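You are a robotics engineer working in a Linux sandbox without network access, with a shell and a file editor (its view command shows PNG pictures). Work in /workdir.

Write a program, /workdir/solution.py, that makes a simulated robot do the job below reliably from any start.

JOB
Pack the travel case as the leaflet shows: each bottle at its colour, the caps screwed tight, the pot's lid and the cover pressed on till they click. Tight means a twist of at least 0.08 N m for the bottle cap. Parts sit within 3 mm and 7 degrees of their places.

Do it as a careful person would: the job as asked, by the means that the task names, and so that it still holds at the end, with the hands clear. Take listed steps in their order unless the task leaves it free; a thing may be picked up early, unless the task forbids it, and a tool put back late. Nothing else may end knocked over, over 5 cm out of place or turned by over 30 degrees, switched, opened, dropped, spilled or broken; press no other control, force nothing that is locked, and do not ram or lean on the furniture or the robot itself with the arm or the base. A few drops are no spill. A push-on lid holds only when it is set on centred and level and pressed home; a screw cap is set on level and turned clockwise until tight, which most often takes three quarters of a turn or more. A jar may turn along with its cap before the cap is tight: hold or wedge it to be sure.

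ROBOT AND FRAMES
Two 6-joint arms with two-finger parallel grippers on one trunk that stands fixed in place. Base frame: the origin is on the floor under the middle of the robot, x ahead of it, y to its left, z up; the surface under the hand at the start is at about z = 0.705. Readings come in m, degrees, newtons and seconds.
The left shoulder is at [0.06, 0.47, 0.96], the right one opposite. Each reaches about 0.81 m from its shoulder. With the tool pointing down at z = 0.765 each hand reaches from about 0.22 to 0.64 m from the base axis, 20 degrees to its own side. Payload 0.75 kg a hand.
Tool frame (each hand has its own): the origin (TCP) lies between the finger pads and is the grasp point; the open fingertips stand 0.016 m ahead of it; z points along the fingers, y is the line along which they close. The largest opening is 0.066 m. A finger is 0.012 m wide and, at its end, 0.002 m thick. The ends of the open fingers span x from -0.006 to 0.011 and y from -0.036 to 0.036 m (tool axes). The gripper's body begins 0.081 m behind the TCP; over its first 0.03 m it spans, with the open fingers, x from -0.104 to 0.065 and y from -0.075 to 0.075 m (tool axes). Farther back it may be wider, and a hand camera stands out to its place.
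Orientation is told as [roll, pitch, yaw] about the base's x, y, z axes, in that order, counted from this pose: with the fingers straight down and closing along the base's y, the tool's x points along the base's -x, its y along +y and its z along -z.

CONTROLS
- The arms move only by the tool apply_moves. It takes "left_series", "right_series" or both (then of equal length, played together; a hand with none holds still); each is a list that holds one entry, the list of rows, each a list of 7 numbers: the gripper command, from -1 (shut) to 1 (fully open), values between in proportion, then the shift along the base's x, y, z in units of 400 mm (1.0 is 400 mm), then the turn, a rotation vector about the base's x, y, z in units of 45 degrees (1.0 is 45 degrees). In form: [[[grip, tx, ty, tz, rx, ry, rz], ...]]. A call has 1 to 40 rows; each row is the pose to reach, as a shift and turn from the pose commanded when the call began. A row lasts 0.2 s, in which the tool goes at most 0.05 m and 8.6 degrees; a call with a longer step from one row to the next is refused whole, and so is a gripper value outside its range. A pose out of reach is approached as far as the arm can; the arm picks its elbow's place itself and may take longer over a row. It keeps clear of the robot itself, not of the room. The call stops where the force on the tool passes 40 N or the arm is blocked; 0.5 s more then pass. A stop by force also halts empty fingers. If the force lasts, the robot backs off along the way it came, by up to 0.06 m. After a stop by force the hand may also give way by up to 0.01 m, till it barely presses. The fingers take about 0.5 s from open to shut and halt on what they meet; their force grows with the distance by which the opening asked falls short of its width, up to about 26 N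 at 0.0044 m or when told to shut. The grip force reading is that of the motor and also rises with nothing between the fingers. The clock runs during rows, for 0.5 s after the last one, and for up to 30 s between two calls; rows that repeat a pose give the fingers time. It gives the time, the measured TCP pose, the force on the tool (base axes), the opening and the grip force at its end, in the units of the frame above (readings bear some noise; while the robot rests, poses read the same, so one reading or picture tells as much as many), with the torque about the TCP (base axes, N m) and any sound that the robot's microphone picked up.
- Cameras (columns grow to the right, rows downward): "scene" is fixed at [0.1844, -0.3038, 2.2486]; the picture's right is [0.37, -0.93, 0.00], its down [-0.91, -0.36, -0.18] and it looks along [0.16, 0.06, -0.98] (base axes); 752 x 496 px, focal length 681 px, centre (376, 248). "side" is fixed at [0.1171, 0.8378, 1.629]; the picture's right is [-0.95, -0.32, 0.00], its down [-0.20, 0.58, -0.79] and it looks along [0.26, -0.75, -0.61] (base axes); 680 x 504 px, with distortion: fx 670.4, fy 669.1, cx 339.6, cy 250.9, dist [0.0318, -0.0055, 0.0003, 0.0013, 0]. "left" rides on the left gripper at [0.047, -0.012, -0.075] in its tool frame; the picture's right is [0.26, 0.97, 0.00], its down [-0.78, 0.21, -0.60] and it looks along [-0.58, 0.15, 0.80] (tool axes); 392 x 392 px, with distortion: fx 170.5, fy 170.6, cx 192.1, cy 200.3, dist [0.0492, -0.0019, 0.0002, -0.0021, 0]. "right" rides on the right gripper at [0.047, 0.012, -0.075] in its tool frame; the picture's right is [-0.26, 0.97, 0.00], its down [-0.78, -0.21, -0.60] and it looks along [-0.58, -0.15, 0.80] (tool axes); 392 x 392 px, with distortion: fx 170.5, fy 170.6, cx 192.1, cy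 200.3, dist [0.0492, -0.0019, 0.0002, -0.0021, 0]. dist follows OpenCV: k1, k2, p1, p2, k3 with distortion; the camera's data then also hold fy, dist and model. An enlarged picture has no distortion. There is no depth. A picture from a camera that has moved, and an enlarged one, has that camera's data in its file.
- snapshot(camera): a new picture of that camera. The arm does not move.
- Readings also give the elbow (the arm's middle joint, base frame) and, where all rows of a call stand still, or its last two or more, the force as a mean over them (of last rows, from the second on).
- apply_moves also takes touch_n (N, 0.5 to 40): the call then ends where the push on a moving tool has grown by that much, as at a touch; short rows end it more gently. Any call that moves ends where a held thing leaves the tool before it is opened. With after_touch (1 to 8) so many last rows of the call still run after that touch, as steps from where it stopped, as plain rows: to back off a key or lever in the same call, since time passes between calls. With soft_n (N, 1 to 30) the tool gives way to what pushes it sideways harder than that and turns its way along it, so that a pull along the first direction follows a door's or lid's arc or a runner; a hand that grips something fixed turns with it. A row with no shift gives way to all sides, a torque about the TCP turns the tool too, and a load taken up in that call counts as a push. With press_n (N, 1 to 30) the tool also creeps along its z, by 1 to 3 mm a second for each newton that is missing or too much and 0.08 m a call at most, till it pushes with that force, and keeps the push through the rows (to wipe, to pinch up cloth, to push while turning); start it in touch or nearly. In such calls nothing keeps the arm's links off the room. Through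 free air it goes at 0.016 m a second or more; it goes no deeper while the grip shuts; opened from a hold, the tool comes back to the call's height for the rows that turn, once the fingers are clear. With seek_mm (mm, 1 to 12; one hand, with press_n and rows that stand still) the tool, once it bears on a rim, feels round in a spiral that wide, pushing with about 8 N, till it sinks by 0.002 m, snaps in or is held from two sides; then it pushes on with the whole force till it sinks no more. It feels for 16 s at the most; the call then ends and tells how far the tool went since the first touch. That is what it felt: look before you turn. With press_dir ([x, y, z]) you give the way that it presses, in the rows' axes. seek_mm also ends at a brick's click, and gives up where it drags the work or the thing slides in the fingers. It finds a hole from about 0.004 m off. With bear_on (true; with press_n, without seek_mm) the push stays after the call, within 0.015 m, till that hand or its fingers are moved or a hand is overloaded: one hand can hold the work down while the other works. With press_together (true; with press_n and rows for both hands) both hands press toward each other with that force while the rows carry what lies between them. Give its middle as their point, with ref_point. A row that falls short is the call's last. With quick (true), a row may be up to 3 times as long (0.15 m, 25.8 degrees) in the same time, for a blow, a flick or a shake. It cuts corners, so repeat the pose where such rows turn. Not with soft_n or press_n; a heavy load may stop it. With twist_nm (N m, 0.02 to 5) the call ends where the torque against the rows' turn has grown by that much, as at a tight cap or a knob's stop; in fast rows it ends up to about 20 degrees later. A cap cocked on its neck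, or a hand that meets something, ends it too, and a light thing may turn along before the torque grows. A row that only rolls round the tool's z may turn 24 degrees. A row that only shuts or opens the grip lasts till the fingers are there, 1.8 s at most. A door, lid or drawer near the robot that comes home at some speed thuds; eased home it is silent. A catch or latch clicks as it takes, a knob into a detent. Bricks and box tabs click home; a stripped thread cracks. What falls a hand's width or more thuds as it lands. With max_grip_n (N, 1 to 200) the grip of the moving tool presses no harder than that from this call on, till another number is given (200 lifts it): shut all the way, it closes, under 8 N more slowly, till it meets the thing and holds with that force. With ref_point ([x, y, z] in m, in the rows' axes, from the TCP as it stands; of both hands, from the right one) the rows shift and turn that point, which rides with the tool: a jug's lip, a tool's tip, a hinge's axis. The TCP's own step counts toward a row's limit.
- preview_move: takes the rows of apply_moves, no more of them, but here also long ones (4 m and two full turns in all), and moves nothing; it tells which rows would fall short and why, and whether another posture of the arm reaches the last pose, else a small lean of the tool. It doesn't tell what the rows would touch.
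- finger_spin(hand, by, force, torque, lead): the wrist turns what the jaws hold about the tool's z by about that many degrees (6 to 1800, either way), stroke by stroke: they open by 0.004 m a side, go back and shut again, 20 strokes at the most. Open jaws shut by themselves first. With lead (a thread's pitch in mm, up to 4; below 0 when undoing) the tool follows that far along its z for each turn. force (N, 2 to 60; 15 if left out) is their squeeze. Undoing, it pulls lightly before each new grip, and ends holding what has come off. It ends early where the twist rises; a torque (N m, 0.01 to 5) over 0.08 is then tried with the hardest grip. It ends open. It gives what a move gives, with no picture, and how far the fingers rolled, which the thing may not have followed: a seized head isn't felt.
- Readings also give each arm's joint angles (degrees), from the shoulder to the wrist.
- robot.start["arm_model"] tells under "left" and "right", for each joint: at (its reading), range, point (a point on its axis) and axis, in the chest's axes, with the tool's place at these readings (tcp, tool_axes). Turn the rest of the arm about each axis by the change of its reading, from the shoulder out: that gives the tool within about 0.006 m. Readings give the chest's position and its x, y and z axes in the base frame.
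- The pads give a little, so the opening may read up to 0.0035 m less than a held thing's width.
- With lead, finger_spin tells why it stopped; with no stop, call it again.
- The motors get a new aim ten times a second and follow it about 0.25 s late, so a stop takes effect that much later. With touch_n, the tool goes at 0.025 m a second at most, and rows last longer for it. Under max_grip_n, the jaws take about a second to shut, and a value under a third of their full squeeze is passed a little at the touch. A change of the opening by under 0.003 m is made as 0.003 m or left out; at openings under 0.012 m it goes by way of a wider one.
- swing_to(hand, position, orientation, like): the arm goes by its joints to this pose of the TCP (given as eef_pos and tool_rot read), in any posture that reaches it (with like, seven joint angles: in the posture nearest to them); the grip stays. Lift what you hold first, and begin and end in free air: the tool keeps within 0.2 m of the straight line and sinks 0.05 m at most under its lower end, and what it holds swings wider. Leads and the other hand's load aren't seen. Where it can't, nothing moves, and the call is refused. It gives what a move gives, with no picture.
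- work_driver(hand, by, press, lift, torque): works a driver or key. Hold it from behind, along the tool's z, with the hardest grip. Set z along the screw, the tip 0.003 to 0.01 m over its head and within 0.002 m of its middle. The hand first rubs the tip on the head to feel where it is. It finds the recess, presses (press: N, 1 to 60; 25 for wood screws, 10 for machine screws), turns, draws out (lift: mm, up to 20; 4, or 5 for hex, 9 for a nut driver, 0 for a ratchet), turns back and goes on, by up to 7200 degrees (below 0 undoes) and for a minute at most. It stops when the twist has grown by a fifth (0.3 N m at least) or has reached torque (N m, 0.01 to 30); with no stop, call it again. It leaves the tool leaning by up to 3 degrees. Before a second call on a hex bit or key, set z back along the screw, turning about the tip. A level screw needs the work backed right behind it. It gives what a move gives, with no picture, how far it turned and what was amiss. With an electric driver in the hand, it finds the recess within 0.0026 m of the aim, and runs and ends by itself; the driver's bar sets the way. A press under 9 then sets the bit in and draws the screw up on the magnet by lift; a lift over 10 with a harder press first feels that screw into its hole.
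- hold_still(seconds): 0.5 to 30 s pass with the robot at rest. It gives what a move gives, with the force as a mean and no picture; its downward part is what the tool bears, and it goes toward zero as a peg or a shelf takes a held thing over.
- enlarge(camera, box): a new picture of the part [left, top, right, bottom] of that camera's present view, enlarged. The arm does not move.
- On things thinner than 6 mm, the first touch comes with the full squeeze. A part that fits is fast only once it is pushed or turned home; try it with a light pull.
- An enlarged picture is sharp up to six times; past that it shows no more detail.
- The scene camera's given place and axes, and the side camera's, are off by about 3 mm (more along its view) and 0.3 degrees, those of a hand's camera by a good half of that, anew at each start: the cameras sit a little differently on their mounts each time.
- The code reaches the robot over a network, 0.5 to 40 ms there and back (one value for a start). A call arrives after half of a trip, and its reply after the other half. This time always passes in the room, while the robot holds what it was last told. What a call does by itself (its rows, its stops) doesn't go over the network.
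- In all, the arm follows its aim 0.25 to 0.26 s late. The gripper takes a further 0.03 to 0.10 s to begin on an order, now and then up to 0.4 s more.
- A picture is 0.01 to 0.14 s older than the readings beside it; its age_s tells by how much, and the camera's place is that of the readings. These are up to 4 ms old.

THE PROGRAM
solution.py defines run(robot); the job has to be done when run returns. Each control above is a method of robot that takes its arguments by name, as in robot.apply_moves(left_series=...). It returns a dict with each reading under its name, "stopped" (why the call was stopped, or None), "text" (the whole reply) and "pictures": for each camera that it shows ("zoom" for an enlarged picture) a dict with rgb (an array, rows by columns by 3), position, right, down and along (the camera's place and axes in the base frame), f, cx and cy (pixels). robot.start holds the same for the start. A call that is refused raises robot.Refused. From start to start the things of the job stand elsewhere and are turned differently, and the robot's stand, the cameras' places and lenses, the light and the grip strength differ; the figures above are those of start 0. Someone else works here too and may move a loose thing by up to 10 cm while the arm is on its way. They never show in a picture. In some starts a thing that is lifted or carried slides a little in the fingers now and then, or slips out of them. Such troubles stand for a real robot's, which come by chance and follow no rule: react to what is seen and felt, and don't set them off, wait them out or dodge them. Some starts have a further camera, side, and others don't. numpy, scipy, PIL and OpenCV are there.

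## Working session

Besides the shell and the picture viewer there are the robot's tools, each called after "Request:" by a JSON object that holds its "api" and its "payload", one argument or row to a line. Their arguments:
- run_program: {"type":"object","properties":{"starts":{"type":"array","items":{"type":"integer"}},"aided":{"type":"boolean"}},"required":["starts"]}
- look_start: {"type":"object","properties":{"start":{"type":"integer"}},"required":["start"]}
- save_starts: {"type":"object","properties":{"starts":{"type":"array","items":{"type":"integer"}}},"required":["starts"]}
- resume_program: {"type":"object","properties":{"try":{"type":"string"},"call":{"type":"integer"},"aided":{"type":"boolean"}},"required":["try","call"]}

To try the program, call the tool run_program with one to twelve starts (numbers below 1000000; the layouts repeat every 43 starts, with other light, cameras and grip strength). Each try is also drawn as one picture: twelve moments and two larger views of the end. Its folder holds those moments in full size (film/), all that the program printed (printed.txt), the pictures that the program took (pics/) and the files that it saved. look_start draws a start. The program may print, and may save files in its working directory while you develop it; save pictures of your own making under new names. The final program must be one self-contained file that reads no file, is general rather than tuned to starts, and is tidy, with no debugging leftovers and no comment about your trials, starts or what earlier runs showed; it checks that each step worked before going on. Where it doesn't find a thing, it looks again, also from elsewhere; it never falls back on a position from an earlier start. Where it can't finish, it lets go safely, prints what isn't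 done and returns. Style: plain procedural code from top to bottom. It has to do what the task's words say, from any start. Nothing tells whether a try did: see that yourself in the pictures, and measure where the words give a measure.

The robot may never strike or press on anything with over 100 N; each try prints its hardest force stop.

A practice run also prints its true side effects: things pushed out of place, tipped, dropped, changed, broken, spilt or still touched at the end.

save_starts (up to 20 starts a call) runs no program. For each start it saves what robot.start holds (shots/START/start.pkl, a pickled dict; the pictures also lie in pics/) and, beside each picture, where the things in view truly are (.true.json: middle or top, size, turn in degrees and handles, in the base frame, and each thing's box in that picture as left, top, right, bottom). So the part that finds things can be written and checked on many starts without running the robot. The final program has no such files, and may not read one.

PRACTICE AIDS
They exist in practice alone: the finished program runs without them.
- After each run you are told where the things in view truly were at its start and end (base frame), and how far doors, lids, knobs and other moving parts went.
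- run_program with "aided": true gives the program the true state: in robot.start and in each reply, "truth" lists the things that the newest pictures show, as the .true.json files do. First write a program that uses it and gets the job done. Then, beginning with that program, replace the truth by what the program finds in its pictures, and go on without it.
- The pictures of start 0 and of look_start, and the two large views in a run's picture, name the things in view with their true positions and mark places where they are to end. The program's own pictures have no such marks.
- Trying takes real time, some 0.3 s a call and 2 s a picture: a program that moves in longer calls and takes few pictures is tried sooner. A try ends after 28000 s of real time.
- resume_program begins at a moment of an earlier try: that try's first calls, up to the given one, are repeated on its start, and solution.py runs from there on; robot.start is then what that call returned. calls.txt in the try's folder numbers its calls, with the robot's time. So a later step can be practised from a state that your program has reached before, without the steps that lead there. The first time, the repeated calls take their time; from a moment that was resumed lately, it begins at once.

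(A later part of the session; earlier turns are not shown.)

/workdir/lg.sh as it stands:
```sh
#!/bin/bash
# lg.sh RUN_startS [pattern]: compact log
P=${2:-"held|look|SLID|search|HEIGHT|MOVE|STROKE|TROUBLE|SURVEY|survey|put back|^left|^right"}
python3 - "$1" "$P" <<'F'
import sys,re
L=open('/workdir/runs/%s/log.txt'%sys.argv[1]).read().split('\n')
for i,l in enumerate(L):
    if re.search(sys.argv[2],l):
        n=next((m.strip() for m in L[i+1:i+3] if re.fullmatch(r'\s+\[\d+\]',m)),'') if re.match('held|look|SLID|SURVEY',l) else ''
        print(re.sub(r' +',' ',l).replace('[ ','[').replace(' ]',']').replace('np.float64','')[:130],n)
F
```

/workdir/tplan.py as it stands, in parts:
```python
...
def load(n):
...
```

```bash
cd /workdir && cat src/i_handle.py
```

```text
# ---------------------------------------------------------------- handling

TIGHT = 0.10    # N m: the twist to be felt at a tight cap


def blockers(arm, thing):
    return others_than(thing, arm.held) + ([held_pose(arm)] if arm.held else [])


def look_at(arm, name, doubt):
    """Fits a mapped thing to what the hand's camera shows. Gives it and the share of its outline that fits."""
    thing = world.things[name]
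    view = close_up(arm.name, corners_of(thing, 0.006 + 1.5 * doubt))
    if view is None:
        return thing, 0
    found, share = fit_resting(view, thing, doubt, blockers(arm, thing))
    log('look', name, (middle(found) - middle(thing)) * 1e3, np.degrees(turn_between(thing.R, found.R)), '%.2f' % share); dump(name, view, [found], blockers(arm, thing))  #D
    return found, share


def confirm(arm, name):
    """Makes sure with the hand's camera that a thing lies as it is mapped, and refines that."""
    mapped = world.things[name]
    found, share = look_at(arm, name, 0.007 if name == "cover" else 0.005)
    if share < (0.6 if name in ("case", "cover") else 0.75):
        view = close_up(arm.name, corners_of(mapped, 0.06))
        other = view and search(arm.name, view, mapped, blockers(arm, mapped), (mark(mapped), 0.035))
        if other and other.share > share + 0.05:
            found, share = other, other.share
        log('searched', name, other and (other.share, (middle(other) - middle(mapped)) * 1e3))  #D
    if share < 0.45:
        if share > 0.25 and refutations(mapped):
            return    # it shows poorly from here, but has been found anew at this very place
        world.refuted.append(world.things.pop(name))
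        raise Trouble(f"the {name} is not where it was")
    enter(name, found)
    turned = norm(found.R[:, 2] - mapped.R[:, 2] if found.kind in ROUND else turn_between(mapped.R, found.R))
    if norm(middle(found) - middle(mapped)) > 0.012 or turned > 0.2:
        raise Trouble(f"the {name} lies otherwise than planned")


def check_grip(arm):
    if abs(arm.width - arm.gripped) > 0.003:
        raise Trouble(f"the {arm.held.kind} is not in the fingers as it should be")


def check_hold(arm):
    """Sees with the hand's camera how the thing sits in the fingers: it may have slid."""
    check_grip(arm)
    thing, (p, R) = held_pose(arm), tool(arm)
    view, pinch = close_up(arm.name, corners_of(thing, 0.008)), p + R @ PINCH
    others = [world.things["case"]] if thing.kind != "case" and "case" in world.things else []
    seen, share = refit(view, thing, spread_of([0.001, 0.0002, 0.001], [2, 1.5, 1], R), 0.003, others, pinch)
    log('held', thing.kind, (seen.p + seen.R @ thing.R.T @ (pinch - thing.p) - pinch) @ R * 1e3, np.degrees(turn_between(thing.R, seen.R) @ R), '%.2f' % share)  #D
    if share < 0.75:
        loose, down = spread_of([0.004, 0.0002, 0.004], [2, 8, 1], R), R[2, 1] * R[:, 1] - UP
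        trials = [shifted(thing, np.r_[slide * down, pitch * R[:, 1]], pinch)
                  for slide in (-0.005, 0, 0.005, 0.011) for pitch in (0, -0.2, 0.2)]
        other, better = max((refit(view, trial, loose, 0.004, others, pinch) for trial in trials), key=lambda fit: fit[1])
        if better > share + 0.15:
            seen, share = other, better
            log('SLID', (seen.p + seen.R @ thing.R.T @ (pinch - thing.p) - pinch) @ R * 1e3, np.degrees(turn_between(thing.R, seen.R) @ R), '%.2f' % share)  #D
    dump('held', view, [seen], others)  #D
    if share > 0.5:
        arm.hold = (seen.p - p) @ R, R.T @ seen.R


def shut_on(arm, thing, move):
    """Shuts the fingers on a thing: they set it straight and in the middle between them."""
    (p, R), planned = tool(arm), move.take[1].T
    pitch = np.arctan2(*(R.T @ thing.R[:, 2])[::2]) - np.arctan2(*planned[::2, 2])
    arm.hold = (thing.p - p) @ R * [1, 0, 1] - planned @ move.take[0] * [0, 1, 0], about(1, pitch) @ planned
    set_opening(arm, 0)
    state(arm, 'shut')  #D
    arm.held, arm.gripped = thing, move.width - 0.0015
    check_grip(arm)


def way_out(arm):
    """How far the held thing has to rise to come clear of the case."""
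    thing, case = held_pose(arm), world.things.get("case")
    if thing.kind == "case" or not case or distance(case, thing.p * [1, 1, 0] + BOARD_Z * UP) > 0.005:
        return 0
    return max(0, BOARD_Z + HOVER[thing.kind] - thing.p[2])


def take(name, move):
    """Grips a thing as planned and lifts it."""
    arm = move.arm

    def grip_pose():
        thing = swung(world.things[name], move.take, move.swing)
        return placed(thing, move.take[0]), thing.R @ move.take[1]

    p, R = grip_pose()
    openings = [min(move.width + extra, FULL_OPEN) for extra in (0.018, 0.013, 0.008)]
    others = others_than(world.things[name])
    set_opening(arm, next((w for w in openings if jaw_room(arm, p, R, LIFT, w, others) > 0.003), openings[-1]))
    travel(arm, joints(arm, p - BACK_OFF * R[:, 2], R))
    confirm(arm, name)
    p, R = grip_pose()
    glide(arm, p - 0.022 * R[:, 2], R)
    settle(arm, 0.001, 0.002, tries=3)
    glide(arm, p, R, 0.008)
    if norm(miss(arm)[:3]) > 0.007:
        raise Trouble(f"the fingers met something on their way to the {name}")
    settle(arm, tries=6)
    state(arm, 'at')  #D
    enter(name, swung(world.things[name], move.take, move.swing))
    shut_on(arm, world.things[name], move)
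    world.handled.add(name)
    world.refuted = [wrong for wrong in world.refuted if wrong.kind != arm.held.kind]
    rise(arm, max(LIFT, way_out(arm)))
    state(arm, 'lifted')  #D
    check_hold(arm)


def aim(arm, goal, R, height=0.0):
    """The tool pose, turned about as R, that holds the thing at this height over its goal."""
    axes = R @ arm.hold[1]
    if goal.kind in ROUND:
        R = turn(np.cross(axes[:, 2], goal.R[:, 2])) @ R
    else:
        side = np.sign(axes[:, 0] @ goal.R[:, 0])
        R = goal.R * [side, side, 1] @ arm.hold[1].T
    return goal.p + height * UP - R @ arm.hold[0], R


def carry(arm, p, R):
    travel(arm, joints(arm, p, R))
    check_hold(arm)


def lower(arm, p, R, step, tries=2):
    """Lowers the tool to a pose in steps, keeping it in line, till it bears on something. Gives the height left."""
    height = tool(arm, arm.goal)[0][2] - p[2]
    for height in np.linspace(height, 0, max(int(height / step), 0) + 2)[1:]:
        glide(arm, p + height * UP, R, 0.004)
        state(arm, 'low%.0f' % (height * 1e3))  #D
        if miss(arm)[2] < -0.0045:
            break
        settle(arm, height=0.01, tries=tries)
    return tool(arm)[0][2] - p[2]


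def ease(arm):
    """Takes the load off a tool that bears on something."""
    p, R = tool(arm, arm.goal)
    arm.push = np.zeros(6)
    glide(arm, np.r_[p[:2], tool(arm)[0][2]], R, 0.004)


def let_go(arm, watched=None):
    """Opens the fingers and draws them off gently. If a watched thing clings to them, they return and open wider."""
    ease(arm)
    arm.held, width = None, arm.width
    for extra in (0.009, 0.012, 0.015):
        set_opening(arm, width + extra)
        state(arm, 'open')  #D
        draw_back(arm, 0.02, 4)
        if not watched or look_at(arm, watched, 0.005)[1] > 0.5:
            break
        draw_back(arm, -0.02)
    draw_back(arm, BACK_OFF - 0.02)


def set_down(name, move):
    """Sets the held thing down on the board."""
    arm = move.arm
    carry(arm, *aim(arm, move.goal, move.put, LIFT))
    glide(arm, *aim(arm, move.goal, move.put, 0.01))
    settle(arm, 0.002, 0.002, tries=3)
    left = lower(arm, *aim(arm, move.goal, move.put, -0.008), 0.005, 0)
    check_grip(arm)
    if left > 0.02:
        raise Trouble(f"something is under the {name}")
    enter(name, grounded(moved(move.goal, held_pose(arm).p, move.goal.R)))
    let_go(arm)


def sight_cost(arm, p, R):
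    """How ill this tool pose suits a look along the whole case, past the fingers and the held thing."""
    q = joints(arm, p, R)
    if q is None:
        return np.inf
    view = moved(world.cameras[arm.name], p + R @ arm.mount[0], R @ arm.mount[1])
    middle_line = placed(world.things["case"], np.linspace([-0.1, 0, CASE_TOP], [0.1, 0, CASE_TOP], 20))
    seen = in_sight(view, middle_line, [held_pose(arm, q), *fingers(p, R, arm.width)], 0.005)
    return strain(arm, p[None], R[None], 0)[0] + 9 * (room_at(arm, q) < 0.02) - 8 * seen.mean()


def stands_beside(arm, p, R):
    """The best place on either side of the case to look at it from, with the cover in the hand."""
    stands = []
    for aside in (0.095, -0.145):
        places = [p + aside * arm.side * R[:, 1] + back * np.cross(UP, R[:, 1]) for back in np.linspace(-0.08, 0.08, 5)]
        stands.append(min((sight_cost(arm, place, R) + 12 * norm(place - p), *place) for place in places))
    log('stands', [(((np.array(s[1:]) - p) @ R * 100).round().tolist(), round(float(s[0]), 1)) for s in stands])  #D
    return [np.array(place) for cost, *place in stands if cost < 3 or cost == min(stands)[0]]


def sight_seat(name, move):
    """Carries the thing to where the hand's camera sees past it, and finds its place exactly."""
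    arm, kind, sightings = move.arm, KIT[name][0], []
    p, R = aim(arm, seat(name), move.put, HOVER[kind] - SEAT[kind])
    for stand in stands_beside(arm, p, R) if kind == "cover" else [p]:
        carry(arm, stand, R)
        case, share = look_at(arm, "case", 0.005)
        sightings += [case] * int(share > 0.45)
    if not sightings:
        raise Trouble("the case is not where it was")
    first, last = sightings[0], sightings[-1]
    enter("case", moved(first, (first.p + last.p) / 2, turn(turn_between(first.R, last.R) / 2) @ first.R))
    goal = seat(name)
    if name in HOSTS:
        host, share = look_at(arm, HOSTS[name], 0.002)
        if share > 0.5:
            goal.p[:2] = host.p[:2]
    return goal


def offers(goal, aside):
    """The poses in which a thing is offered to its place if it may be missing that by so much."""
    poses = [goal] if aside < 0.002 else []
    if aside and goal.kind == "cover":
        poses += [moved(goal, goal.p, about(2, side * aside / 0.1) @ goal.R) for side in (1, -1)]
    shifts = ring(aside, 0, round(aside / 0.00035)) if aside else []
    return poses + [moved(goal, placed(goal, shift), goal.R) for shift in shifts]


def insert(name, move):
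    """Lowers the held thing into its place, offering it anew a little aside as long as it bears on the rim."""
    arm, kind = move.arm, KIT[name][0]
    mouth, hover = MOUTH[kind] - SEAT[kind], HOVER[kind] - SEAT[kind]
    landing = THREAD if kind == "cap" else 0
    for aside in (0, 0.0013, 0.0026):
        goal = sight_seat(name, move)
        glide(arm, *aim(arm, goal, move.put, hover))
        for offer in offers(goal, aside):
            glide(arm, *aim(arm, offer, move.put, mouth + 0.005))
            settle(arm, 0.0005, tilt=0.006 if kind == "cover" else 0.012)
            state(arm, 'offer')  #D
            lower(arm, *aim(arm, offer, move.put, max(mouth - 0.008, landing)), 0.003)
            if miss(arm)[2] > -0.0045:
                lower(arm, *aim(arm, offer, move.put, landing - 0.006), 0.006, 1)
            check_hold(arm)
            height = held_pose(arm).p[2] - goal.p[2]
            log('HEIGHT', name, (offer.p - goal.p) @ goal.R * 1e3, np.degrees(turn_between(goal.R, offer.R))[2].round(1), '%.1f' % (height * 1e3), (held_pose(arm).p - goal.p)[:2] @ goal.R[:2, :2] * 1e3)  #D
            if height < (mouth + landing) / 2:
                return goal
        glide(arm, *aim(arm, goal, move.put, hover))
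    raise Trouble(f"the {name} does not go into its place")


def press_home(arm):
    """Presses the held lid or cover harder and harder till it clicks."""
    for force in range(4, 33, 4):
        if "snap" not in world.heard:
            set_push(arm, -force * UP, 0.4)
            state(arm, 'push%d' % force)  #D
    if "snap" not in world.heard:
        raise Trouble(f"the {arm.held.kind} did not click")


def roll_to(arm, degrees, **options):
    """Turns the last joint alone. False if the robot stopped it."""
    return follow(arm, [np.r_[arm.goal[:5], np.radians(degrees)]], **options)


def regrip(move):
    """Opens the fingers round the cap, turns them back and takes it anew, upright and in the middle."""
    arm = move.arm
    ease(arm)
    cap = held_pose(arm)
    arm.held = None
    set_opening(arm, 0.031)
    roll_to(arm, -150)
    R = tool(arm, arm.goal)[1]
    glide(arm, cap.p + move.take[0][2] * UP, turn(np.cross(R[:, 2], -UP)) @ R, 0.004)
    settle(arm, height=0.001, tries=6)
    state(arm, 'back')  #D
    shut_on(arm, moved(cap, cap.p, LEVEL), move)
    check_hold(arm)


def screw(name, move, goal):
    """Runs the cap down under a light push, then tightens it under one that keeps the bottle from turning."""
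    arm, force = move.arm, 5
    for stroke in range(8):
        if stroke or abs(arm.hold[0][0]) > 0.002 or abs(arm.hold[1][0, 2]) > 0.05:
            regrip(move)
        ease(arm)
        rise(arm, -0.002, 0.004)
        set_push(arm, -force * UP, 0.6)
        state(arm, 'push')  #D
        tight = not roll_to(arm, 145, twist_nm=TIGHT)
        state(arm, 't%d/%.2f' % (np.degrees(arm.q[5]), np.degrees(arm.goal[5] - arm.q[5])))  #D
        check_hold(arm)
        down = held_pose(arm).p[2] - goal.p[2] < 0.0025
        log('STROKE', stroke, force, 'h%.1f' % ((held_pose(arm).p[2] - goal.p[2]) * 1e3), tight)  #D
        if down and tight and force >= 16:
            return
        if down and force == 19:
            world.doubts.append(f"the {name} is screwed down, but its twist was not felt")
            return
        if stroke and (down or stroke > 2) or down and tight:
            force = min(max(force + 3, 13), 19)
    raise Trouble(f"the {name} does not screw down")


def check_packed(arm, name):
    """Looks whether the thing has stayed in its place. If not, it comes off the map with what it is fastened to."""
    for way in (0, 0.03):
        if way:
            draw_back(arm, way)
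        case, share = look_at(arm, "case", 0.005)
        if share > 0.45:
            enter("case", case)
        if look_at(arm, name, 0.004)[1] > 0.45:
            return
    if name == "cover":
        world.doubts.append("the cover clicked, but was not seen well afterwards")
        return
    world.things.pop(name)
    world.things.pop(HOSTS.get(name), None)
    raise Trouble(f"the {name} has not stayed in its place")


def pack(name, move):
    """Puts the held thing into its place and makes it fast."""
    arm, kind = move.arm, KIT[name][0]
    world.heard = ""
    goal = insert(name, move)
    save_state('inserted ' + name)  #D
    if kind == "cap":
        screw(name, move, goal)
    elif kind in ("lid", "cover"):
        press_home(arm)
    world.fastened |= {name} & set(HOSTS)
    enter(name, moved(packed(name), np.r_[held_pose(arm).p[:2], goal.p[2]], goal.R))
    let_go(arm, name if kind == "cap" else None)
    for other in [name] + [other for other in world.fastened if HOSTS[other] == name]:
        enter(other, packed(other))
    check_packed(arm, name)


def put_back(name, arm):
    """After a setback: sets a thing that is still held down where it came from, and frees the hand."""
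    if arm.held and arm.width > arm.gripped / 2:
        thing, arm.gripped = arm.held, arm.width
        ease(arm)
        rise(arm, way_out(arm))
        set_down(name, Record(arm=arm, goal=thing, put=thing.R @ arm.hold[1].T))
    elif arm.held:
        world.refuted.append(world.things.pop(name))
        let_go(arm)
    elif tool(arm)[0][2] < BOARD_Z + 0.11:
        ease(arm)
        draw_back(arm)
```

```bash
cd /workdir && cat src/w_main.py src/x_dev.py; cat tru.py tang.py ov.py tmp/tc.py tmp/t49.py
```

```text
# ---------------------------------------------------------------- the job

def wake(robot):
    world.robot, world.things = robot, {"deck": new_thing("deck", None, [0, 0, 0.835], LEVEL)}
    world.arms = {name: Record(name=name, side=side, shoulder=np.array([0.06, 0.47 * side, 0.96]),
                               signs=np.array([-side, 1, 1, -side, 1, -side]), error=np.zeros(9),
                               spread=ERROR_SPREAD, opening=FULL_OPEN, held=None)
                  for name, side in (("left", 1), ("right", -1))}
    take_reading(robot.start)
    world.scene_shift = np.zeros(3)    # correction of the scene camera's place
    world.refuted, world.failed = [], []    # poses of things that were not there, and of tools that did not succeed
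    world.handled, world.fastened = set(), set()    # names of things once gripped, and of caps and lids made fast
    world.doubts, world.idle = [], 0    # what could not be made sure of, and the moves since the last headway
    world.cameras = {name: view_from(picture) for name, picture in robot.start["pictures"].items()}
    for arm in world.arms.values():
        (p, R), view = tool(arm), world.cameras[arm.name]
        arm.mount = (view.p - p) @ R, R.T @ view.R
        lose_track(arm)


def to_do(names):
    return [name for name in names if name not in world.things or not world.things[name].packed]


def choose_move(names):
    """The next move towards packing one of these things: the name of what to move, and how."""
    if "case" not in world.things:
        raise Trouble("the case was not found")
    if to_do(STEPS[1]) and neck_reach(world.things["case"]) > SCREW_REACH + 0.008:
        move = plan_case()
        if move:
            return "case", move
    names = [name for name in names if name in world.things]
    for name in names:
        for swing in np.radians([0, 15, -15, 30, -30] if name == "cover" else [0]):
            move = plan(world.things[name], [seat(name)], [0], True, swing)
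            if move:
                return name, move
    for name in names:
        other, move = plan_clearing(name)
        if move:
            return other, move
    for name in names:
        world.refuted.append(world.things.pop(name))
    raise Trouble("no way was found to the next thing")


def free_hands(name):
    """Leaves both hands empty: a held thing goes back to its place or, failing that, straight down."""
    for arm in world.arms.values():
        try:
            put_back(name, arm)
        except (Trouble, world.robot.Refused) as trouble:
            log('  put back:', trouble)  #D
            if arm.held:
                p, R = tool(arm, arm.goal)
                lower(arm, p + (TABLE_Z - 0.01 - corners_of(held_pose(arm))[:, 2].min()) * UP, R, 0.006, 0)
                world.things.pop(name, None)
                let_go(arm)


def work():
    """Makes moves in the leaflet's order till all is packed, or till too many in a row bring no headway."""
    setbacks, fewest = dict.fromkeys([*KIT, None], 0), len(KIT)
    while to_do(sum(STEPS, [])) and world.idle < 14:
        name = None
        try:
            survey()
            save_state('round')  #D
            name, move = choose_move(sorted(next(filter(None, map(to_do, STEPS))), key=setbacks.get))
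            log('MOVE', name, move.arm.name, move.last, move.width, 't%.0f' % world.reading['time_s'])  #D
            world.failed.append(move.start)
            take(name, move)
            world.failed[-1] = move.end
            (pack if move.last else set_down)(name, move)
            world.failed.pop()
        except (Trouble, world.robot.Refused) as trouble:
            print("Setback:", trouble)
            log('TROUBLE', trouble)  #D
            setbacks[name] += 1
            free_hands(name)
        world.idle += 1
        if len(to_do(KIT)) < fewest:
            world.idle, world.failed, fewest = 0, [], len(to_do(KIT))


def run(robot):
    wake(robot)
    try:
        for arm in world.arms.values():
            park(arm)
        map_table()
        search_scene(list(KIT))
        for arm in world.arms.values():
            calibrate(arm)
            log(arm.name, np.degrees(arm.error[:6]), arm.error[6:] * 1000, arm.mount[0] * 1e3)  #D
            park(arm)
        work()
        for arm in world.arms.values():
            park(arm)
    except (Trouble, robot.Refused) as trouble:
        print("Stopped:", trouble)
    left = to_do(sum(STEPS, []))
    print("Not done: " + ", ".join(left) if left else "The case is packed.")
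    for doubt in world.doubts:
        print("Unsure:", doubt)

import pickle
np.set_printoptions(precision=1,suppress=True,linewidth=190)
LOG=open('log.txt','w')
def log(*a): print(*a,file=LOG,flush=True)
def dump(name,view,things,others=()):
    dump.n=getattr(dump,'n',0)+1; name=name.replace(' ','_')
    pickle.dump((Record(**{**vars(view),'image':view.image.astype(np.uint8)}),things,others),open('v%03d_%s.pkl'%(dump.n,name),'wb'))
    import json; json.dump(getattr(dump,'truth',None),open('t%03d.json'%dump.n,'w'),default=lambda o:np.array(o).tolist())
    k=2 if view.image.shape[1]<400 else 1
    im=cv2.resize((255*(view.image/255)**0.6).astype(np.uint8),None,fx=k,fy=k,interpolation=cv2.INTER_CUBIC)
    for t in things:
        for corners,col in outlines(t,view.f/norm(t.p-view.p)>3200):
            P,N=contour(view,corners); ok=in_sight(view,P,[b for b in [*things,*others,*view.fingers] if b is not t and b.kind not in('board','case')])
            if t.kind in ('bottle','pot'): ok&=~hides(t,view.p,2*P-view.p,-0.0003)
            if ok.any():
                for u,o in zip(project(view,P[ok]),find_edges(view,P[ok],N[ok],col,3)): cv2.circle(im,tuple(((u+.5)*k-.5).round().astype(int)),k,(0,255,0) if abs(o)<1.2 else (255,0,0),-1)
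    cv2.putText(im,'%d %s'%(dump.n,name),(5,30),0,1.1,(255,255,0),2); cv2.imwrite('d%03d_%s.jpg'%(dump.n,name),im[...,::-1]); LOG.write('   [%d]\n'%dump.n)
def state(arm,tag):
    r=world.reading; p,R=tool(arm); h=arm.name
    print(arm.side,*arm.command,*arm.q,*r[h+'_wrist_force'],*r[h+'_moment'],file=open('k.txt','a'))
    extra={k:str(v)[:90] for k,v in r.items() if k in('heard','stopped') and v}
    log(' %-9s'%tag,'t%.0f'%r['time_s'],'z%.1f'%((p[2]-BOARD_Z)*1000),miss(arm)[:3]*1000,np.degrees(miss(arm)[3:]),'Fz%.0f'%r[h+'_wrist_force'][2],'Mz%.2f'%r[h+'_moment'][2],'w%.1f'%(arm.width*1000),extra or '')
class Counted:
    cap=1900
    def __init__(s,robot,n=0): s.r,s.n,s.start,s.Refused=robot,n,robot.start,robot.Refused
    def __getattr__(s,k):
        f=getattr(s.r,k)
        def g(**kw):
            s.n+=1; r=f(**kw)
            if r.get('time_s',0)>s.cap: raise RuntimeError('dev time cap')
            if r.get('truth') and k in('enlarge','snapshot'): dump.truth=r['truth']
            return r
        return g
def save_state(tag=''):
    pickle.dump({k:v for k,v in vars(world).items() if k!='robot'},open('state_%d.pkl'%world.robot.n,'wb')); log('STATE',tag,world.robot.n)
def restore(robot,path):
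    n=int(path.split('_')[-1][:-4]); vars(world).update(pickle.load(open('/workdir/runs/'+path,'rb'))); world.robot=Counted(robot,n); take_reading(robot.start)
    for t in world.things.values(): t.pieces=SHAPES[t.kind]
main=run
def run(robot):
    import traceback
    try: run2(robot)
    except Exception: log(traceback.format_exc()[-900:]); print('CRASH',traceback.format_exc()[-300:])
def run2(robot): main(Counted(robot))
def go_on():
    try:
        work()
        for arm in world.arms.values(): park(arm)
    except Trouble as t: print('Stopped',t)
    print(to_do(sum(STEPS,[])))
import json,pickle,glob,sys,numpy as np
from dv import *
run=sys.argv[1]; key=sys.argv[2]
for n in map(int,sys.argv[3:]):
    f=glob.glob(f'runs/{run}/v{n:03d}_*')[0]; v,th,_=pickle.load(open(f,'rb')); T=json.load(open(f'runs/{run}/t{n:03d}.json'))
    s=' '.join('%s y%.0f t%s'%(np.array(t['centre'])*1e3,t['yaw'],t['tilt']) for t in T if key in t['name'])
    print(f.split('/')[-1][:-4],s,'| est',*['%s %s %s'%(t.kind,(middle(t)*1e3).round(1),t.R[:,2]) for t in th if t.colour in key or t.kind in key])
import json,sys,re,numpy as np
for run in sys.argv[1:]:
    L=open(f'runs/{run}/log.txt').read().split('\n'); last=None; out=run
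    def rel(n,col):
        t=json.load(open(f'runs/{run}/t%03d.json'%n))
        b=[x for x in t if x['name']==col+' travel bottle']
        if not b: return None
        b=b[0]; c=min((x for x in t if x['name']=='bottle cap'),key=lambda x:np.linalg.norm(np.array(x['centre'])-b['centre']-np.array([0,0,.04])))
        return c['yaw']-b['yaw'],b['yaw'],np.array(b['centre'][:2])*1e3
    for l in L:
        m=re.fullmatch(r'\s+\[(\d+)\]',l)
        if m: last=int(m[1])
        m=re.match(r' push .*Fz(-?\d+) Mz(\S+)',l)
        if m: f0,m0=int(m[1]),float(m[2])
        m=re.match(r' t(-?\d+)/(-?[\d.]+) .*Fz(-?\d+) Mz(\S+)',l)
        if m: q6,lag,f1,m1=int(m[1]),float(m[2]),int(m[3]),float(m[4])
        if l.startswith('HEIGHT') and ' cap' in l: col=l.split()[1]; prev=rel(last,col); tot=0; out+='\n  '+col[:2]
        if l.startswith('STROKE'):
            r=rel(last,col)
            if r and prev:
                d=(prev[0]-r[0]+20)%360-20; tot+=d
                if int(l.split()[1])>=2: out+=' | %sN %.0f b%.0f F%d/%d M%.2f lag%.1f%s'%(l.split()[2],tot,(prev[1]-r[1]+20)%360-20,f0,f1,m1,lag,' T%d'%q6 if 'True' in l else '')
            prev=r
    print(out)
import sys,glob,cv2,numpy as np
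# ov.py RUN:START cols size numbers-or-globs
r,s=sys.argv[1].split(':'); run=f'runs/{int(r):03d}_start{s}'
n=int(sys.argv[2]); size=int(sys.argv[3]); fs=[]
for pat in sys.argv[4:]:
    if ':' in pat: r,s=pat.split(':'); run=f'runs/{int(r):03d}_start{s}'; continue
    fs+=sorted(glob.glob(f'{run}/d{int(pat):03d}_*' if pat.isdigit() else f'{run}/{pat}'))
ims=[]
for f in fs:
    im=cv2.imread(f); k=size/max(im.shape[:2]); im=cv2.resize(im,None,fx=k,fy=k,interpolation=cv2.INTER_AREA); c=np.zeros((size,size,3),np.uint8); c[:im.shape[0],:im.shape[1]]=im; ims.append(c)
ims+=[ims[0]*0]*(-len(ims)%n)
cv2.imwrite('tmp/a.png',np.vstack([np.hstack(ims[i:i+n]) for i in range(0,len(ims),n)])); print(len(fs))
import sys; sys.path.insert(0,'/workdir')
from dv import *
def loadv(run,n):
    v,th,ot=pickle.load(open(glob.glob(f'/workdir/runs/{run}/v{n:03d}_*')[0],'rb')); v.image=v.image.astype(np.float32)
    for t in [*th,*ot]: t.pieces=SHAPES[t.kind]
    world.things={t.kind+str(i) if t.kind not in('board','case') else t.kind:t for i,t in enumerate(ot) if not t.packed}
    return v,th[0],ot
if __name__=='__main__':
  ims=[]
  for run,n in (('026_start53',140),('026_start71',107)):
    v,t,ot=loadv(run,n); print(v.f,norm(v.p-middle(t)),v.image.shape)
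    for sp,d in ((spread_of([.005,.005,.0008],[.01,.01,2.7]),.005),(spread_of([.005,.005,.003],[1.5,1.5,2.7]),.005),(spread_of([.005,.005,.003],[1.5,1.5,2.7]),.01)):
        f,s=refit(v,t,sp,d,ot); print(round(s,2),(middle(f)-middle(t))*1e3,np.degrees(turn_between(t.R,f.R)))
        ims.append(cv2.resize(draw(v,[f],2,edges=3,others=ot),(520,520),interpolation=cv2.INTER_AREA))
  cv2.imwrite('/workdir/tmp/a.png',tile(ims,3)[...,::-1])
import sys; sys.path.insert(0,'/workdir')
from dv import *
vars(world).update(pickle.load(open('runs/026_start49/state_823.pkl','rb')))
for t in world.things.values(): t.pieces=SHAPES[t.kind]
S.DEBUG=True
name,m=choose_move(['cover']); arm=m.arm; th=world.things['cover']
p,R=placed(th,m.take[0]),th.R@m.take[1]
arm.held=th; arm.hold=(th.p-p)@R,R.T@th.R; arm.width=.0492
q0=joints(arm,p+LIFT*UP,R); q1=joints(arm,*aim(arm,m.goal,m.put,LIFT)); q2=joints(arm,*aim(arm,m.goal,m.put,0.0))
way=plain_way(arm,q0,q1)
for q in way+[q2]:
    pts=hand_points(arm,q-arm.error[:6],arm.width)-arm.error[6:]
    d=distance(world.things['deck'],pts)
    print(np.degrees(q).round(0),tool(arm,q)[0],'%.3f'%d.min(),pts[d.argmin()],'%.3f'%room_at(arm,q))
print(np.degrees(arm.error[:6]))
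for n in (105,106):
    v,th,_=pickle.load(open(glob.glob(f'runs/026_start49/v{n}_*')[0],'rb'))
    f=v.fingers; p=(f[0].p+f[1].p)/2; R=f[0].R
    S.HIGH[4]=3; print(n,p,np.degrees(solve(arm,p,R)))
print([round(np.degrees(norm(turn_between(tool(arm,q0)[1],tool(arm,q)[1])))) for q in way])
pickle.dump((m.take,m.put,m.goal.p,m.goal.R,world.things['cover'].p,world.things['cover'].R,way),open('tmp/m49.pkl','wb'))
```

```bash
cd /workdir && mkdir -p bak/c10 && cp src/*.py bak/c10/ && ./lg.sh 033_start45 "PLAN|MOVE|TROUBLE|STATE|put back|HALT|SURVEY \['" | tail -75
```

```text
STATE round 73 
PLAN bottle 8.2 [('l', 13, 28, 5), ('r', 12, 40, -17)] 4 0.0 
MOVE pink bottle left False 0.032 t99 
STATE round 98 
PLAN bottle 4.0 [('r', 12, 40, -17)] 2 0.0 
MOVE pink bottle right True 0.032 t140 
STATE inserted pink bottle 141 
STATE round 152 
PLAN bottle 5.3 [('r', 15, 40, -13)] 14 0.0 
MOVE yellow bottle right True 0.032 t206 
STATE inserted yellow bottle 192 
STATE round 203 
PLAN bottle 5.3 [('r', 14, 41, -10)] 14 0.0 
MOVE green bottle right True 0.032 t269 
STATE inserted green bottle 252 
STATE round 263 
PLAN cap 9.3 [('r', 0, 32, -1), ('r', 0, 40, -17)] 161 0.0 
MOVE pink cap right False 0.025 t354 
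STATE round 288 
PLAN cap 9.4 [('l', 0, 32, -1), ('r', 0, 40, -17)] 289 0.0 
MOVE pink cap left False 0.025 t394 
STATE round 315 
PLAN cap 9.4 [('l', 0, 32, -1), ('r', 0, 40, -17)] 214 0.0 
MOVE pink cap left False 0.025 t432 
STATE round 339 
PLAN cap 9.4 [('r', 0, 32, -1), ('r', 0, 40, -17)] 214 0.0 
MOVE pink cap right False 0.025 t467 
STATE round 364 
PLAN cap 9.4 [('l', 0, 32, -1), ('r', 0, 40, -17)] 289 0.0 
MOVE pink cap left False 0.025 t502 
STATE round 387 
PLAN cap 9.4 [('r', 0, 32, -1), ('r', 0, 40, -17)] 214 0.0 
MOVE pink cap right False 0.025 t537 
STATE round 418 
PLAN cap 9.4 [('r', 0, 32, -1), ('r', 0, 40, -17)] 214 0.0 
MOVE pink cap right False 0.025 t577 
STATE round 445 
PLAN cap 9.4 [('l', 0, 32, -1), ('r', 0, 40, -17)] 214 0.0 
MOVE pink cap left False 0.025 t614 
STATE round 467 
PLAN cap 9.4 [('l', 0, 32, -1), ('r', 0, 40, -17)] 289 0.0 
MOVE pink cap left False 0.025 t647 
STATE round 498 
PLAN cap 9.3 [('r', 0, 33, -1), ('r', 0, 40, -17)] 159 0.0 
MOVE pink cap right False 0.025 t688 
STATE round 528 
PLAN cap 9.3 [('r', 0, 33, -1), ('r', 0, 40, -17)] 158 0.0 
MOVE pink cap right False 0.025 t732 
STATE round 555 
PLAN cap 9.3 [('r', 0, 33, -1), ('r', 0, 40, -17)] 158 0.0 
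MOVE pink cap right False 0.025 t771 
STATE round 581 
PLAN cap 9.3 [('r', 0, 33, -1), ('r', 0, 40, -17)] 158 0.0 
MOVE pink cap right False 0.025 t809 
STATE round 614 
PLAN cap 9.3 [('r', 0, 33, -1), ('r', 0, 40, -17)] 158 0.0 
MOVE pink cap right False 0.025 t852 
```

```bash
cd /workdir && for s in 49 66; do echo == $s; awk '/MOVE soap/{f=1} f' runs/033_start$s/log.txt > tmp/l$s.txt; grep -nE "MOVE|held|look|HEIGHT|TROUBLE|STATE|SLID|low|offer|^ +\[[0-9]+\]" tmp/l$s.txt | tr -s ' ' | awk '{ if ($0 ~ /^[0-9]+: \[[0-9]+\]$/) printf " %s", $2; else printf "\n%s", substr($0,1,125)}' | head -62; done
```

```text
== 49

1:MOVE soap right True 0.036 t962
2:look soap [-1.1 -1.3 -0.6] [-0. 0. -0.1] 0.92 [104]
7:held soap [-0.2 -0. 0.6] [-0.1 3.8 -0.1] 0.91 [105]
9:held soap [-0. 0. 0.2] [ 0.1 -0. -0. ] 0.88 [106]
11:look case [0.7 0.3 0.9] [-0. -0. 0.1] 0.70 [107]
13: offer t994 z89.1 [-0.1 -0.4 0.4] [ 0.1 0.3 -0.2] Fz3 Mz-0.05 w34.8 
14: low10 t994 z86.4 [ 1. -0.7 0.5] [-0.1 0.2 -0.6] Fz2 Mz0.01 w34.8 
15: low8 t997 z83.6 [1. 0.9 0.7] [ 0.1 -0.4 0.2] Fz4 Mz0.15 w34.8 
16: low5 t999 z82.7 [-0.7 -1.2 -1. ] [-0.1 0.4 -0.2] Fz6 Mz0.11 w34.8 
17: low3 t1001 z81.8 [-0.6 -0.8 -2.7] [-0.2 -0. 0.3] Fz12 Mz0.00 w34.8 
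18: low0 t1003 z81.3 [-0.8 -1.1 -4.8] [-0.4 0.4 -0.1] Fz17 Mz0.12 w34.8 
19:held soap [0.1 0. 0.3] [-0.5 0.8 -0. ] 0.99 [108]
21:HEIGHT soap [0. 0. 0.] 0.0 16.7 [-2.3 1.5]
22:held soap [-0.2 -0. 0.6] [ 0.3 -0.4 -0. ] 1.00 [109]
24:look case [ 0.3 -0.1 0.2] [-0. -0. 0.2] 0.71 [110]
26: offer t1014 z90.1 [-0.2 0.1 0.5] [-0.2 -0.2 -0.3] Fz2 Mz-0.11 w34.8 
27: low10 t1015 z88.6 [-0.5 -0.1 -0.6] [-0.2 -0.2 -0.3] Fz3 Mz0.12 w34.8 
28: low8 t1016 z87.0 [-1.2 -0.6 -1.6] [-0.2 -0. -0.2] Fz4 Mz0.14 w34.8 
29: low5 t1018 z83.4 [ 0.6 0.1 -0.6] [-0. -0.2 -0.2] Fz3 Mz0.14 w34.8 
30: low3 t1020 z82.2 [ 0.6 0. -2. ] [-0.2 -0.2 -0. ] Fz7 Mz0.14 w34.8 
31: low0 t1022 z81.5 [ 0.1 -0.6 -3.9] [-0.4 -0.1 0.1] Fz14 Mz0.09 w34.8 
32: low12 t1024 z80.2 [-1.2 -2.2 -8.6] [-0.7 0.4 -0. ] Fz22 Mz0.17 w34.8 
33:held soap [ 0.4 -0. 0.1] [-0.1 0.2 0. ] 0.95 [111]
35:HEIGHT soap [0. 0. 0.] 0.0 14.9 [-3.4 1.6]
36: offer t1027 z92.0 [-0. -0.5 -1.5] [ 0.3 0.2 -0.1] Fz-6 Mz-0.07 w34.8 
37: low10 t1028 z87.5 [ 1.3 -1. 0.3] [-0.1 -0.2 -0.4] Fz3 Mz0.14 w34.8 
38: low8 t1030 z83.1 [1.1 0.5 2.1] [ 0.2 -0.6 -0.1] Fz3 Mz0.09 w34.8 
39: low5 t1032 z82.2 [-0.1 -1.2 0.5] [-0. -0.1 -0.3] Fz3 Mz0.13 w34.8 
40: low3 t1034 z81.5 [-1.2 0.2 -1.4] [-0.3 0.3 0.3] Fz8 Mz0.13 w34.8 
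41: low0 t1037 z81.0 [-0.5 -0. -3.6] [-0.3 0.5 -0.2] Fz13 Mz0.04 w34.8 
42: low14 t1039 z79.8 [-0.5 -2. -6.9] [-0.6 0.6 0.3] Fz20 Mz0.08 w34.8 
43:held soap [ 0.4 -0. 0.1] [0.1 0.5 0. ] 0.98 [112]
45:HEIGHT soap [ 1.3 -0. 0. ] 0.0 14.6 [-2. 1.]
46: offer t1048 z89.7 [-0.2 -0.6 0.8] [-0.2 -0.4 -0. ] Fz2 Mz0.10 w34.8 
47: low10 t1048 z89.2 [-1. -0.5 -1.4] [-0.2 -0.2 0.2] Fz4 Mz0.15 w34.8 
48: low8 t1051 z85.2 [0.7 0.2 0. ] [-0.2 -0.2 -0.2] Fz3 Mz0.13 w34.8 
49: low5 t1053 z82.5 [0.9 0.5 0.1] [-0.2 -0.4 0.1] Fz4 Mz0.14 w34.8 
50: low3 t1055 z80.8 [ 0.6 -0.4 -0.7] [ 0. -0. -0.1] Fz8 Mz0.10 w34.8 
51: low0 t1057 z80.5 [ 0.1 -0.6 -3. ] [-0.1 0.1 -0.2] Fz12 Mz0.03 w34.8 
52: low14 t1060 z78.8 [-0.7 -2.7 -5.9] [-0.4 0.2 0.2] Fz17 Mz0.22 w34.8 
53:held soap [0.4 0. 0.3] [-0.2 0.8 0.1] 0.95 [113]
55:HEIGHT soap [ 0. 1.3 -0. ] 0.0 13.4 [-4.2 2.4]
56: offer t1065 z89.1 [-0. 0.4 1.4] [ 0. -0.1 -0.2] Fz2 Mz-0.02 w34.8 
57: low10 t1066 z88.7 [-0.2 0.7 -0.7] [-0. -0. -0.1] Fz3 Mz0.10 w34.8 
58: low8 t1068 z86.6 [ 0.3 -0.1 -1.2] [ 0. -0.3 0.3] Fz3 Mz0.15 w34.8 
59: low5 t1069 z83.9 [ 0.5 -0.3 -1.1] [ 0.1 -0.3 0.4] Fz4 Mz0.13 w34.8 
60: low3 t1071 z82.5 [ 1. -0.3 -2.4] [-0.1 -0.1 -0.1] Fz9 Mz0.08 w34.8 
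61: low0 t1074 z82.4 [ 0.1 -0.3 -4.8] [-0.3 -0.2 0.2] Fz16 Mz0.09 w34.8 
62:held soap [-0.2 0. 0.6] [-0.1 -0.4 0.1] 0.85 [114]
64:HEIGHT soap [-1.3 0. -0. ] 0.0 16.3 [-1.7 -0.2]
65: offer t1082 z90.5 [1. 0.2 0.6] [-0.3 -0.3 -0.2] Fz1 Mz-0.09 w34.8 
66: low10 t1083 z89.6 [ 1.9 0.2 -1.1] [-0.2 -0.2 -0.6] Fz3 Mz0.15 w34.8 
67: low8 t1085 z86.4 [ 0.6 -0.2 -0.5] [-0.1 -0.1 0.1] Fz4 Mz0.13 w34.8 
68: low5 t1087 z84.1 [-0.7 -0.6 -0.8] [-0.2 0.4 0.1] Fz3 Mz0.15 w34.8 
69: low3 t1090 z82.4 [-0.3 0.1 -1.6] [-0.1 0.2 0.3] Fz7 Mz0.06 w34.8 
70: low0 t1090 z82.3 [-0.7 -0.4 -4.1] [-0.3 0.2 0.5] Fz13 Mz0.11 w34.8 
71: low14 t1093 z81.7 [-1.5 -1.3 -8.1] [-0.7 0.5 0.4] Fz19 Mz0.18 w34.8 
72:held soap [0.1 0. 0.1] [0.1 0.5 0.1] 0.93 [115]
74:HEIGHT soap [-0. -1.3 0. ] 0.0 15.7 [-2.4 0.7]
75:held soap [-0.2 0. 0.6] [ 0.2 -0.4 0.1] 0.87 [116]
77:look case [1.3 0. 0.4] [-0. -0. 0.5] 0.67 [117]
== 66

1:MOVE soap left True 0.036 t1197
2:look soap [ 0.2 0.4 -0.9] [-0. 0. 0.1] 0.99 [127]
7:held soap [-1.6 0. -0.9] [-0.2 -0.3 -0.1] 0.64
8:SLID [-4.6 0. 0.6] [ -0. -10.1 -0.2] 1.00 [128]
10:held soap [ 0.7 -0. 0.4] [-0.4 -0.3 0.1] 0.54
11:SLID [-2. 0. 4.2] [-0.3 -0.2 0.2] 0.92 [129]
13:look case [ 2.5 3.2 -0.2] [-0. -0. 0.] 0.83 [130]
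15: offer t1230 z96.3 [0.9 0.1 0.2] [-0. -0.4 -0. ] Fz-4 Mz-0.03 w35.0 
16: low10 t1231 z91.6 [ 0.3 -0.3 2.4] [-0.3 -0.2 0.2] Fz2 Mz0.10 w35.0 
17: low8 t1233 z91.8 [-0. 1.3 -0.5] [ 0. -0.3 0.1] Fz4 Mz-0.08 w35.0 
18: low5 t1236 z88.1 [-1. -0.4 0.6] [-0. -0.3 0.1] Fz2 Mz-0.08 w35.0 
19: low3 t1238 z86.1 [0.6 0.8 0.1] [ 0. -0.1 -0.1] Fz3 Mz-0.12 w35.0 
20: low0 t1239 z83.9 [-0.1 -1.1 -0.3] [-0. -0.3 -0. ] Fz5 Mz-0.10 w35.0 
21: low14 t1242 z83.9 [-0.8 0.4 -4.9] [0.4 0.2 0.3] Fz9 Mz-0.13 w35.0 
22:held soap [ 0.1 0. -0.2] [ 0.5 -0.1 -0.1] 0.89 [131]
24:HEIGHT soap [0. 0. 0.] 0.0 12.6 [-0.9 -1.1]
25:held soap [0. 0. 0.] [-0.4 -0. 0.1] 0.86 [132]
27:look case [ 0.1 -0.3 -0.6] [-0. -0. 0.] 0.72 [133]
29: offer t1254 z96.6 [-0.3 0.6 -0.9] [-0.1 -0.2 -0.1] Fz3 Mz-0.04 w35.0 
30: low10 t1254 z95.3 [-1.2 0.7 -2.2] [ 0.4 -0.1 -0.5] Fz4 Mz-0.09 w35.0 
31: low8 t1257 z90.7 [ 1.6 -0.9 -0.2] [-0.4 -0.4 0.3] Fz3 Mz-0.05 w35.0 
32: low5 t1259 z87.4 [ 0.8 -0.5 0.5] [-0.2 -0.3 0.3] Fz4 Mz-0.06 w35.0 
33: low3 t1261 z86.9 [-0.7 1.1 -1.5] [ 0.2 0.2 -0.2] Fz6 Mz-0.09 w35.0 
34: low0 t1263 z86.7 [-0.7 1. -3.9] [ 0.2 0.1 -0.5] Fz7 Mz0.01 w35.0 
35: low14 t1266 z86.6 [-1. 1. -8.3] [ 0.2 0.2 -0.3] Fz11 Mz-0.06 w35.0 
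36:held soap [-0.1 0. 0.9] [ 0.4 0.2 -0.1] 0.86 [134]
38:HEIGHT soap [0. 0. 0.] 0.0 15.0 [-1.9 -1.2]
39: offer t1270 z96.8 [-0.3 0.4 -0.2] [-0.2 -0.2 0.3] Fz-4 Mz0.05 w35.0 
40: low10 t1270 z94.5 [ 0.5 -1.4 -0.5] [-0.4 -0.4 -0. ] Fz2 Mz-0.10 w35.0 
41: low8 t1273 z93.0 [ 0.3 -0.4 -1.6] [-0.1 -0.1 0.1] Fz3 Mz-0.08 w35.0 
42: low5 t1275 z91.2 [-0.8 -2. -2.4] [-0.2 -0.1 0.1] Fz4 Mz-0.06 w35.0 
43: low3 t1276 z90.0 [-0.4 0.5 -3.9] [ 0.1 0.1 -0.1] Fz3 Mz-0.09 w35.0 
44: low0 t1278 z86.5 [ 0.4 -0.6 -2.9] [ 0.1 -0.1 0.2] Fz5 Mz-0.11 w35.0 
45: low12 t1280 z86.0 [-0.4 -0.3 -8.4] [ 0.2 -0.1 -0.2] Fz9 Mz-0.07 w35.0 
46:held soap [-0.2 0. 0.3] [ 0.1 0.2 -0.1] 0.86 [135]
48:HEIGHT soap [ 1.3 0. -0. ] 0.0 14.0 [ 1.2 -0.3]
49: offer t1288 z96.6 [-1.3 0.3 0.3] [ 0.2 0. -0.2] Fz1 Mz-0.11 w35.0 
50: low10 t1289 z94.9 [-0.5 0.5 -0.5] [ 0.3 -0.2 -0.3] Fz2 Mz0.02 w35.0 
51: low8 t1291 z91.9 [-0.2 -0.5 -0.1] [-0.1 -0. 0.3] Fz4 Mz-0.06 w35.0 
52: low5 t1293 z89.3 [ 1.8 0.8 -0.1] [-0.2 -0.1 0.1] Fz5 Mz-0.06 w35.0 
53: low3 t1295 z89.0 [-1. -0. -2.4] [ 0.1 0.1 -0.2] Fz3 Mz-0.04 w35.0 
54: low0 t1297 z86.6 [-1.1 -0.6 -2.6] [ 0.2 -0.1 -0.1] Fz6 Mz0.05 w35.0 
55: low14 t1300 z86.6 [-1.7 1.5 -7.2] [0.7 0.5 0.1] Fz11 Mz-0.13 w35.0 
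56:held soap [-0.3 0. 0.4] [-0.1 0.2 -0. ] 0.91 [136]
58:HEIGHT soap [ 0. 1.3 -0. ] 0.0 14.2 [-2.6 -0.4]
59: offer t1308 z97.6 [ 0.9 -0.4 -0.2] [-0.1 -0. 0.2] Fz-3 Mz-0.03 w35.0 
60: low10 t1309 z95.4 [-0.3 -0.8 -0.5] [-0.1 0.4 0.2] Fz3 Mz-0.06 w35.0 
61: low8 t1311 z90.3 [-0.4 -1.8 1.9] [-0.2 -0.1 0. ] Fz2 Mz0.00 w35.0 
62: low5 t1314 z90.7 [ 0.3 0.5 -1.1] [ 0.2 -0. -0.1] Fz3 Mz-0.09 w35.0 
63: low3 t1316 z88.1 [-0.1 1.2 -1.1] [ 0.4 0.1 -0.1] Fz4 Mz-0.10 w35.0 
64: low0 t1318 z86.7 [ 0.2 0.6 -2.3] [0.3 0.1 0.1] Fz6 Mz-0.07 w35.0 
65: low12 t1320 z86.5 [-0.6 1. -8. ] [ 0.5 0.2 -0.3] Fz12 Mz-0.11 w35.0 
66:held soap [-0. 0. 0.] [-0. 0. 0.1] 0.94 [137]
68:HEIGHT soap [-1.3 -0. 0. ] 0.0 14.0 [-2.9 -0.5]
69: offer t1324 z97.5 [-0.5 0.2 0.1] [-0.2 -0.1 0.4] Fz-6 Mz0.02 w35.0 
70: low10 t1324 z95.9 [-0.8 -1. -1. ] [-0.1 0.1 0.2] Fz1 Mz0.06 w35.0 
71: low8 t1326 z95.7 [ 0.8 -0.2 -3.3] [-0.1 -0.2 0.1] Fz2 Mz0.03 w35.0 
72: low5 t1329 z94.0 [ 0.3 0.3 -4.3] [-0. -0.1 0.1] Fz4 Mz-0.07 w35.0 
73: low3 t1330 z91.7 [ 0.1 0.5 -4.6] [ 0. -0. 0.1] Fz3 Mz-0.10 w35.0 
74:held soap [-0. 0. 0.1] [-0.1 0. 0.1] 0.92 [138]
76:HEIGHT soap [-0. -1.3 0. ] 0.0 19.1 [-0.5 -1. ]
```

```bash
cd /workdir && python3 ov.py 33:49 4 480 104 107 108 111 117 33:66 130 131 137 && python3 tru.py 033_start49 soap 104 105 107 108 111 112 113 114 115; python3 tru.py 033_start49 "travel case" 107 110; python3 -c "
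import json
for r,n in (('033_start49',107),('033_start66',130),('033_start44',100)):
  for t in json.load(open('runs/%s/t%03d.json'%(r,n))):
    if 'soap' in t['name'] or 'case' in t['name']: print(r,{k:v for k,v in t.items() if k!='box'})
"
```

```text
8
v104_soap [ 247. -127.  739.] y61 t0 | est soap [ 247.8 -125.4  738.2] [-0. -0.  1.]
v105_held [ 247. -126.  761.] y61 t0 | est soap [ 247.1 -126.   760.1] [0.04 0.06 1.  ]
v107_case [ 354. -275.  794.] y-90 t4 | est
v108_held [ 354. -271.  768.] y-90 t4 | est soap [ 358.3 -268.   767.7] [-0.02 -0.02  1.  ]
v111_held [ 355. -272.  767.] y-90 t7 | est soap [ 359.2 -266.9  766.1] [-0.01 -0.02  1.  ]
v112_held [ 355. -274.  767.] y-90 t10 | est soap [ 358.5 -268.4  765.9] [-0.01 -0.02  1.  ]
v113_held [ 356. -274.  767.] y-90 t14 | est soap [ 360.  -266.2  764.6] [-0.01 -0.02  1.  ]
v114_held [ 354. -276.  770.] y-90 t15 | est soap [ 357.7 -268.1  767.5] [0. 0. 1.]
v115_held [ 354. -276.  770.] y-90 t15 | est soap [ 358.3 -268.   767. ] [-0.01 -0.02  1.  ]
v107_case [ 353. -191.  726.] y-90 t0 | est case [ 357.2 -189.7  728.1] [-0.  0.  1.]
v110_case [ 354. -191.  726.] y-90 t0 | est case [ 357.5 -189.9  728.2] [-0.  0.  1.]
033_start49 {'name': 'travel case', 'centre': [0.353, -0.191, 0.726], 'size': [0.208, 0.056, 0.03], 'yaw': -90.0, 'tilt': 0, 'foot_top_z': [0.711, 0.741]}
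033_start49 {'name': 'guest soap', 'centre': [0.354, -0.275, 0.794], 'size': [0.022, 0.036, 0.056], 'yaw': -90.0, 'tilt': 4, 'foot_top_z': [0.765, 0.823]}
033_start49 {'name': 'clear case cover', 'centre': [0.489, -0.226, 0.739], 'size': [0.208, 0.056, 0.096], 'yaw': 85.0, 'tilt': 90, 'foot_top_z': [0.711, 0.767]}
033_start66 {'name': 'travel case', 'centre': [0.447, -0.056, 0.726], 'size': [0.208, 0.056, 0.03], 'yaw': 100.0, 'tilt': 0, 'foot_top_z': [0.711, 0.741]}
033_start66 {'name': 'guest soap', 'centre': [0.431, 0.016, 0.796], 'size': [0.022, 0.036, 0.056], 'yaw': -80.0, 'tilt': 11, 'foot_top_z': [0.766, 0.825]}
033_start66 {'name': 'clear case cover', 'centre': [0.581, -0.102, 0.759], 'size': [0.208, 0.056, 0.096], 'yaw': -89.0, 'tilt': 0, 'foot_top_z': [0.711, 0.807]}
033_start66 {'name': 'travel case leaflet', 'centre': [0.46, -0.505, 0.838], 'size': [0.42, 0.193, 0.265], 'yaw': -111.0, 'tilt': 0, 'foot_top_z': [0.705, 0.97]}
033_start44 {'name': 'travel case', 'centre': [0.391, -0.068, 0.726], 'size': [0.208, 0.056, 0.03], 'yaw': -89.0, 'tilt': 0, 'foot_top_z': [0.711, 0.741]}
033_start44 {'name': 'guest soap', 'centre': [0.479, -0.108, 0.739], 'size': [0.022, 0.036, 0.056], 'yaw': -97.0, 'tilt': 0, 'foot_top_z': [0.711, 0.767]}
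033_start44 {'name': 'clear case cover', 'centre': [0.508, -0.245, 0.739], 'size': [0.208, 0.056, 0.096], 'yaw': -98.0, 'tilt': 90, 'foot_top_z': [0.711, 0.767]}
```

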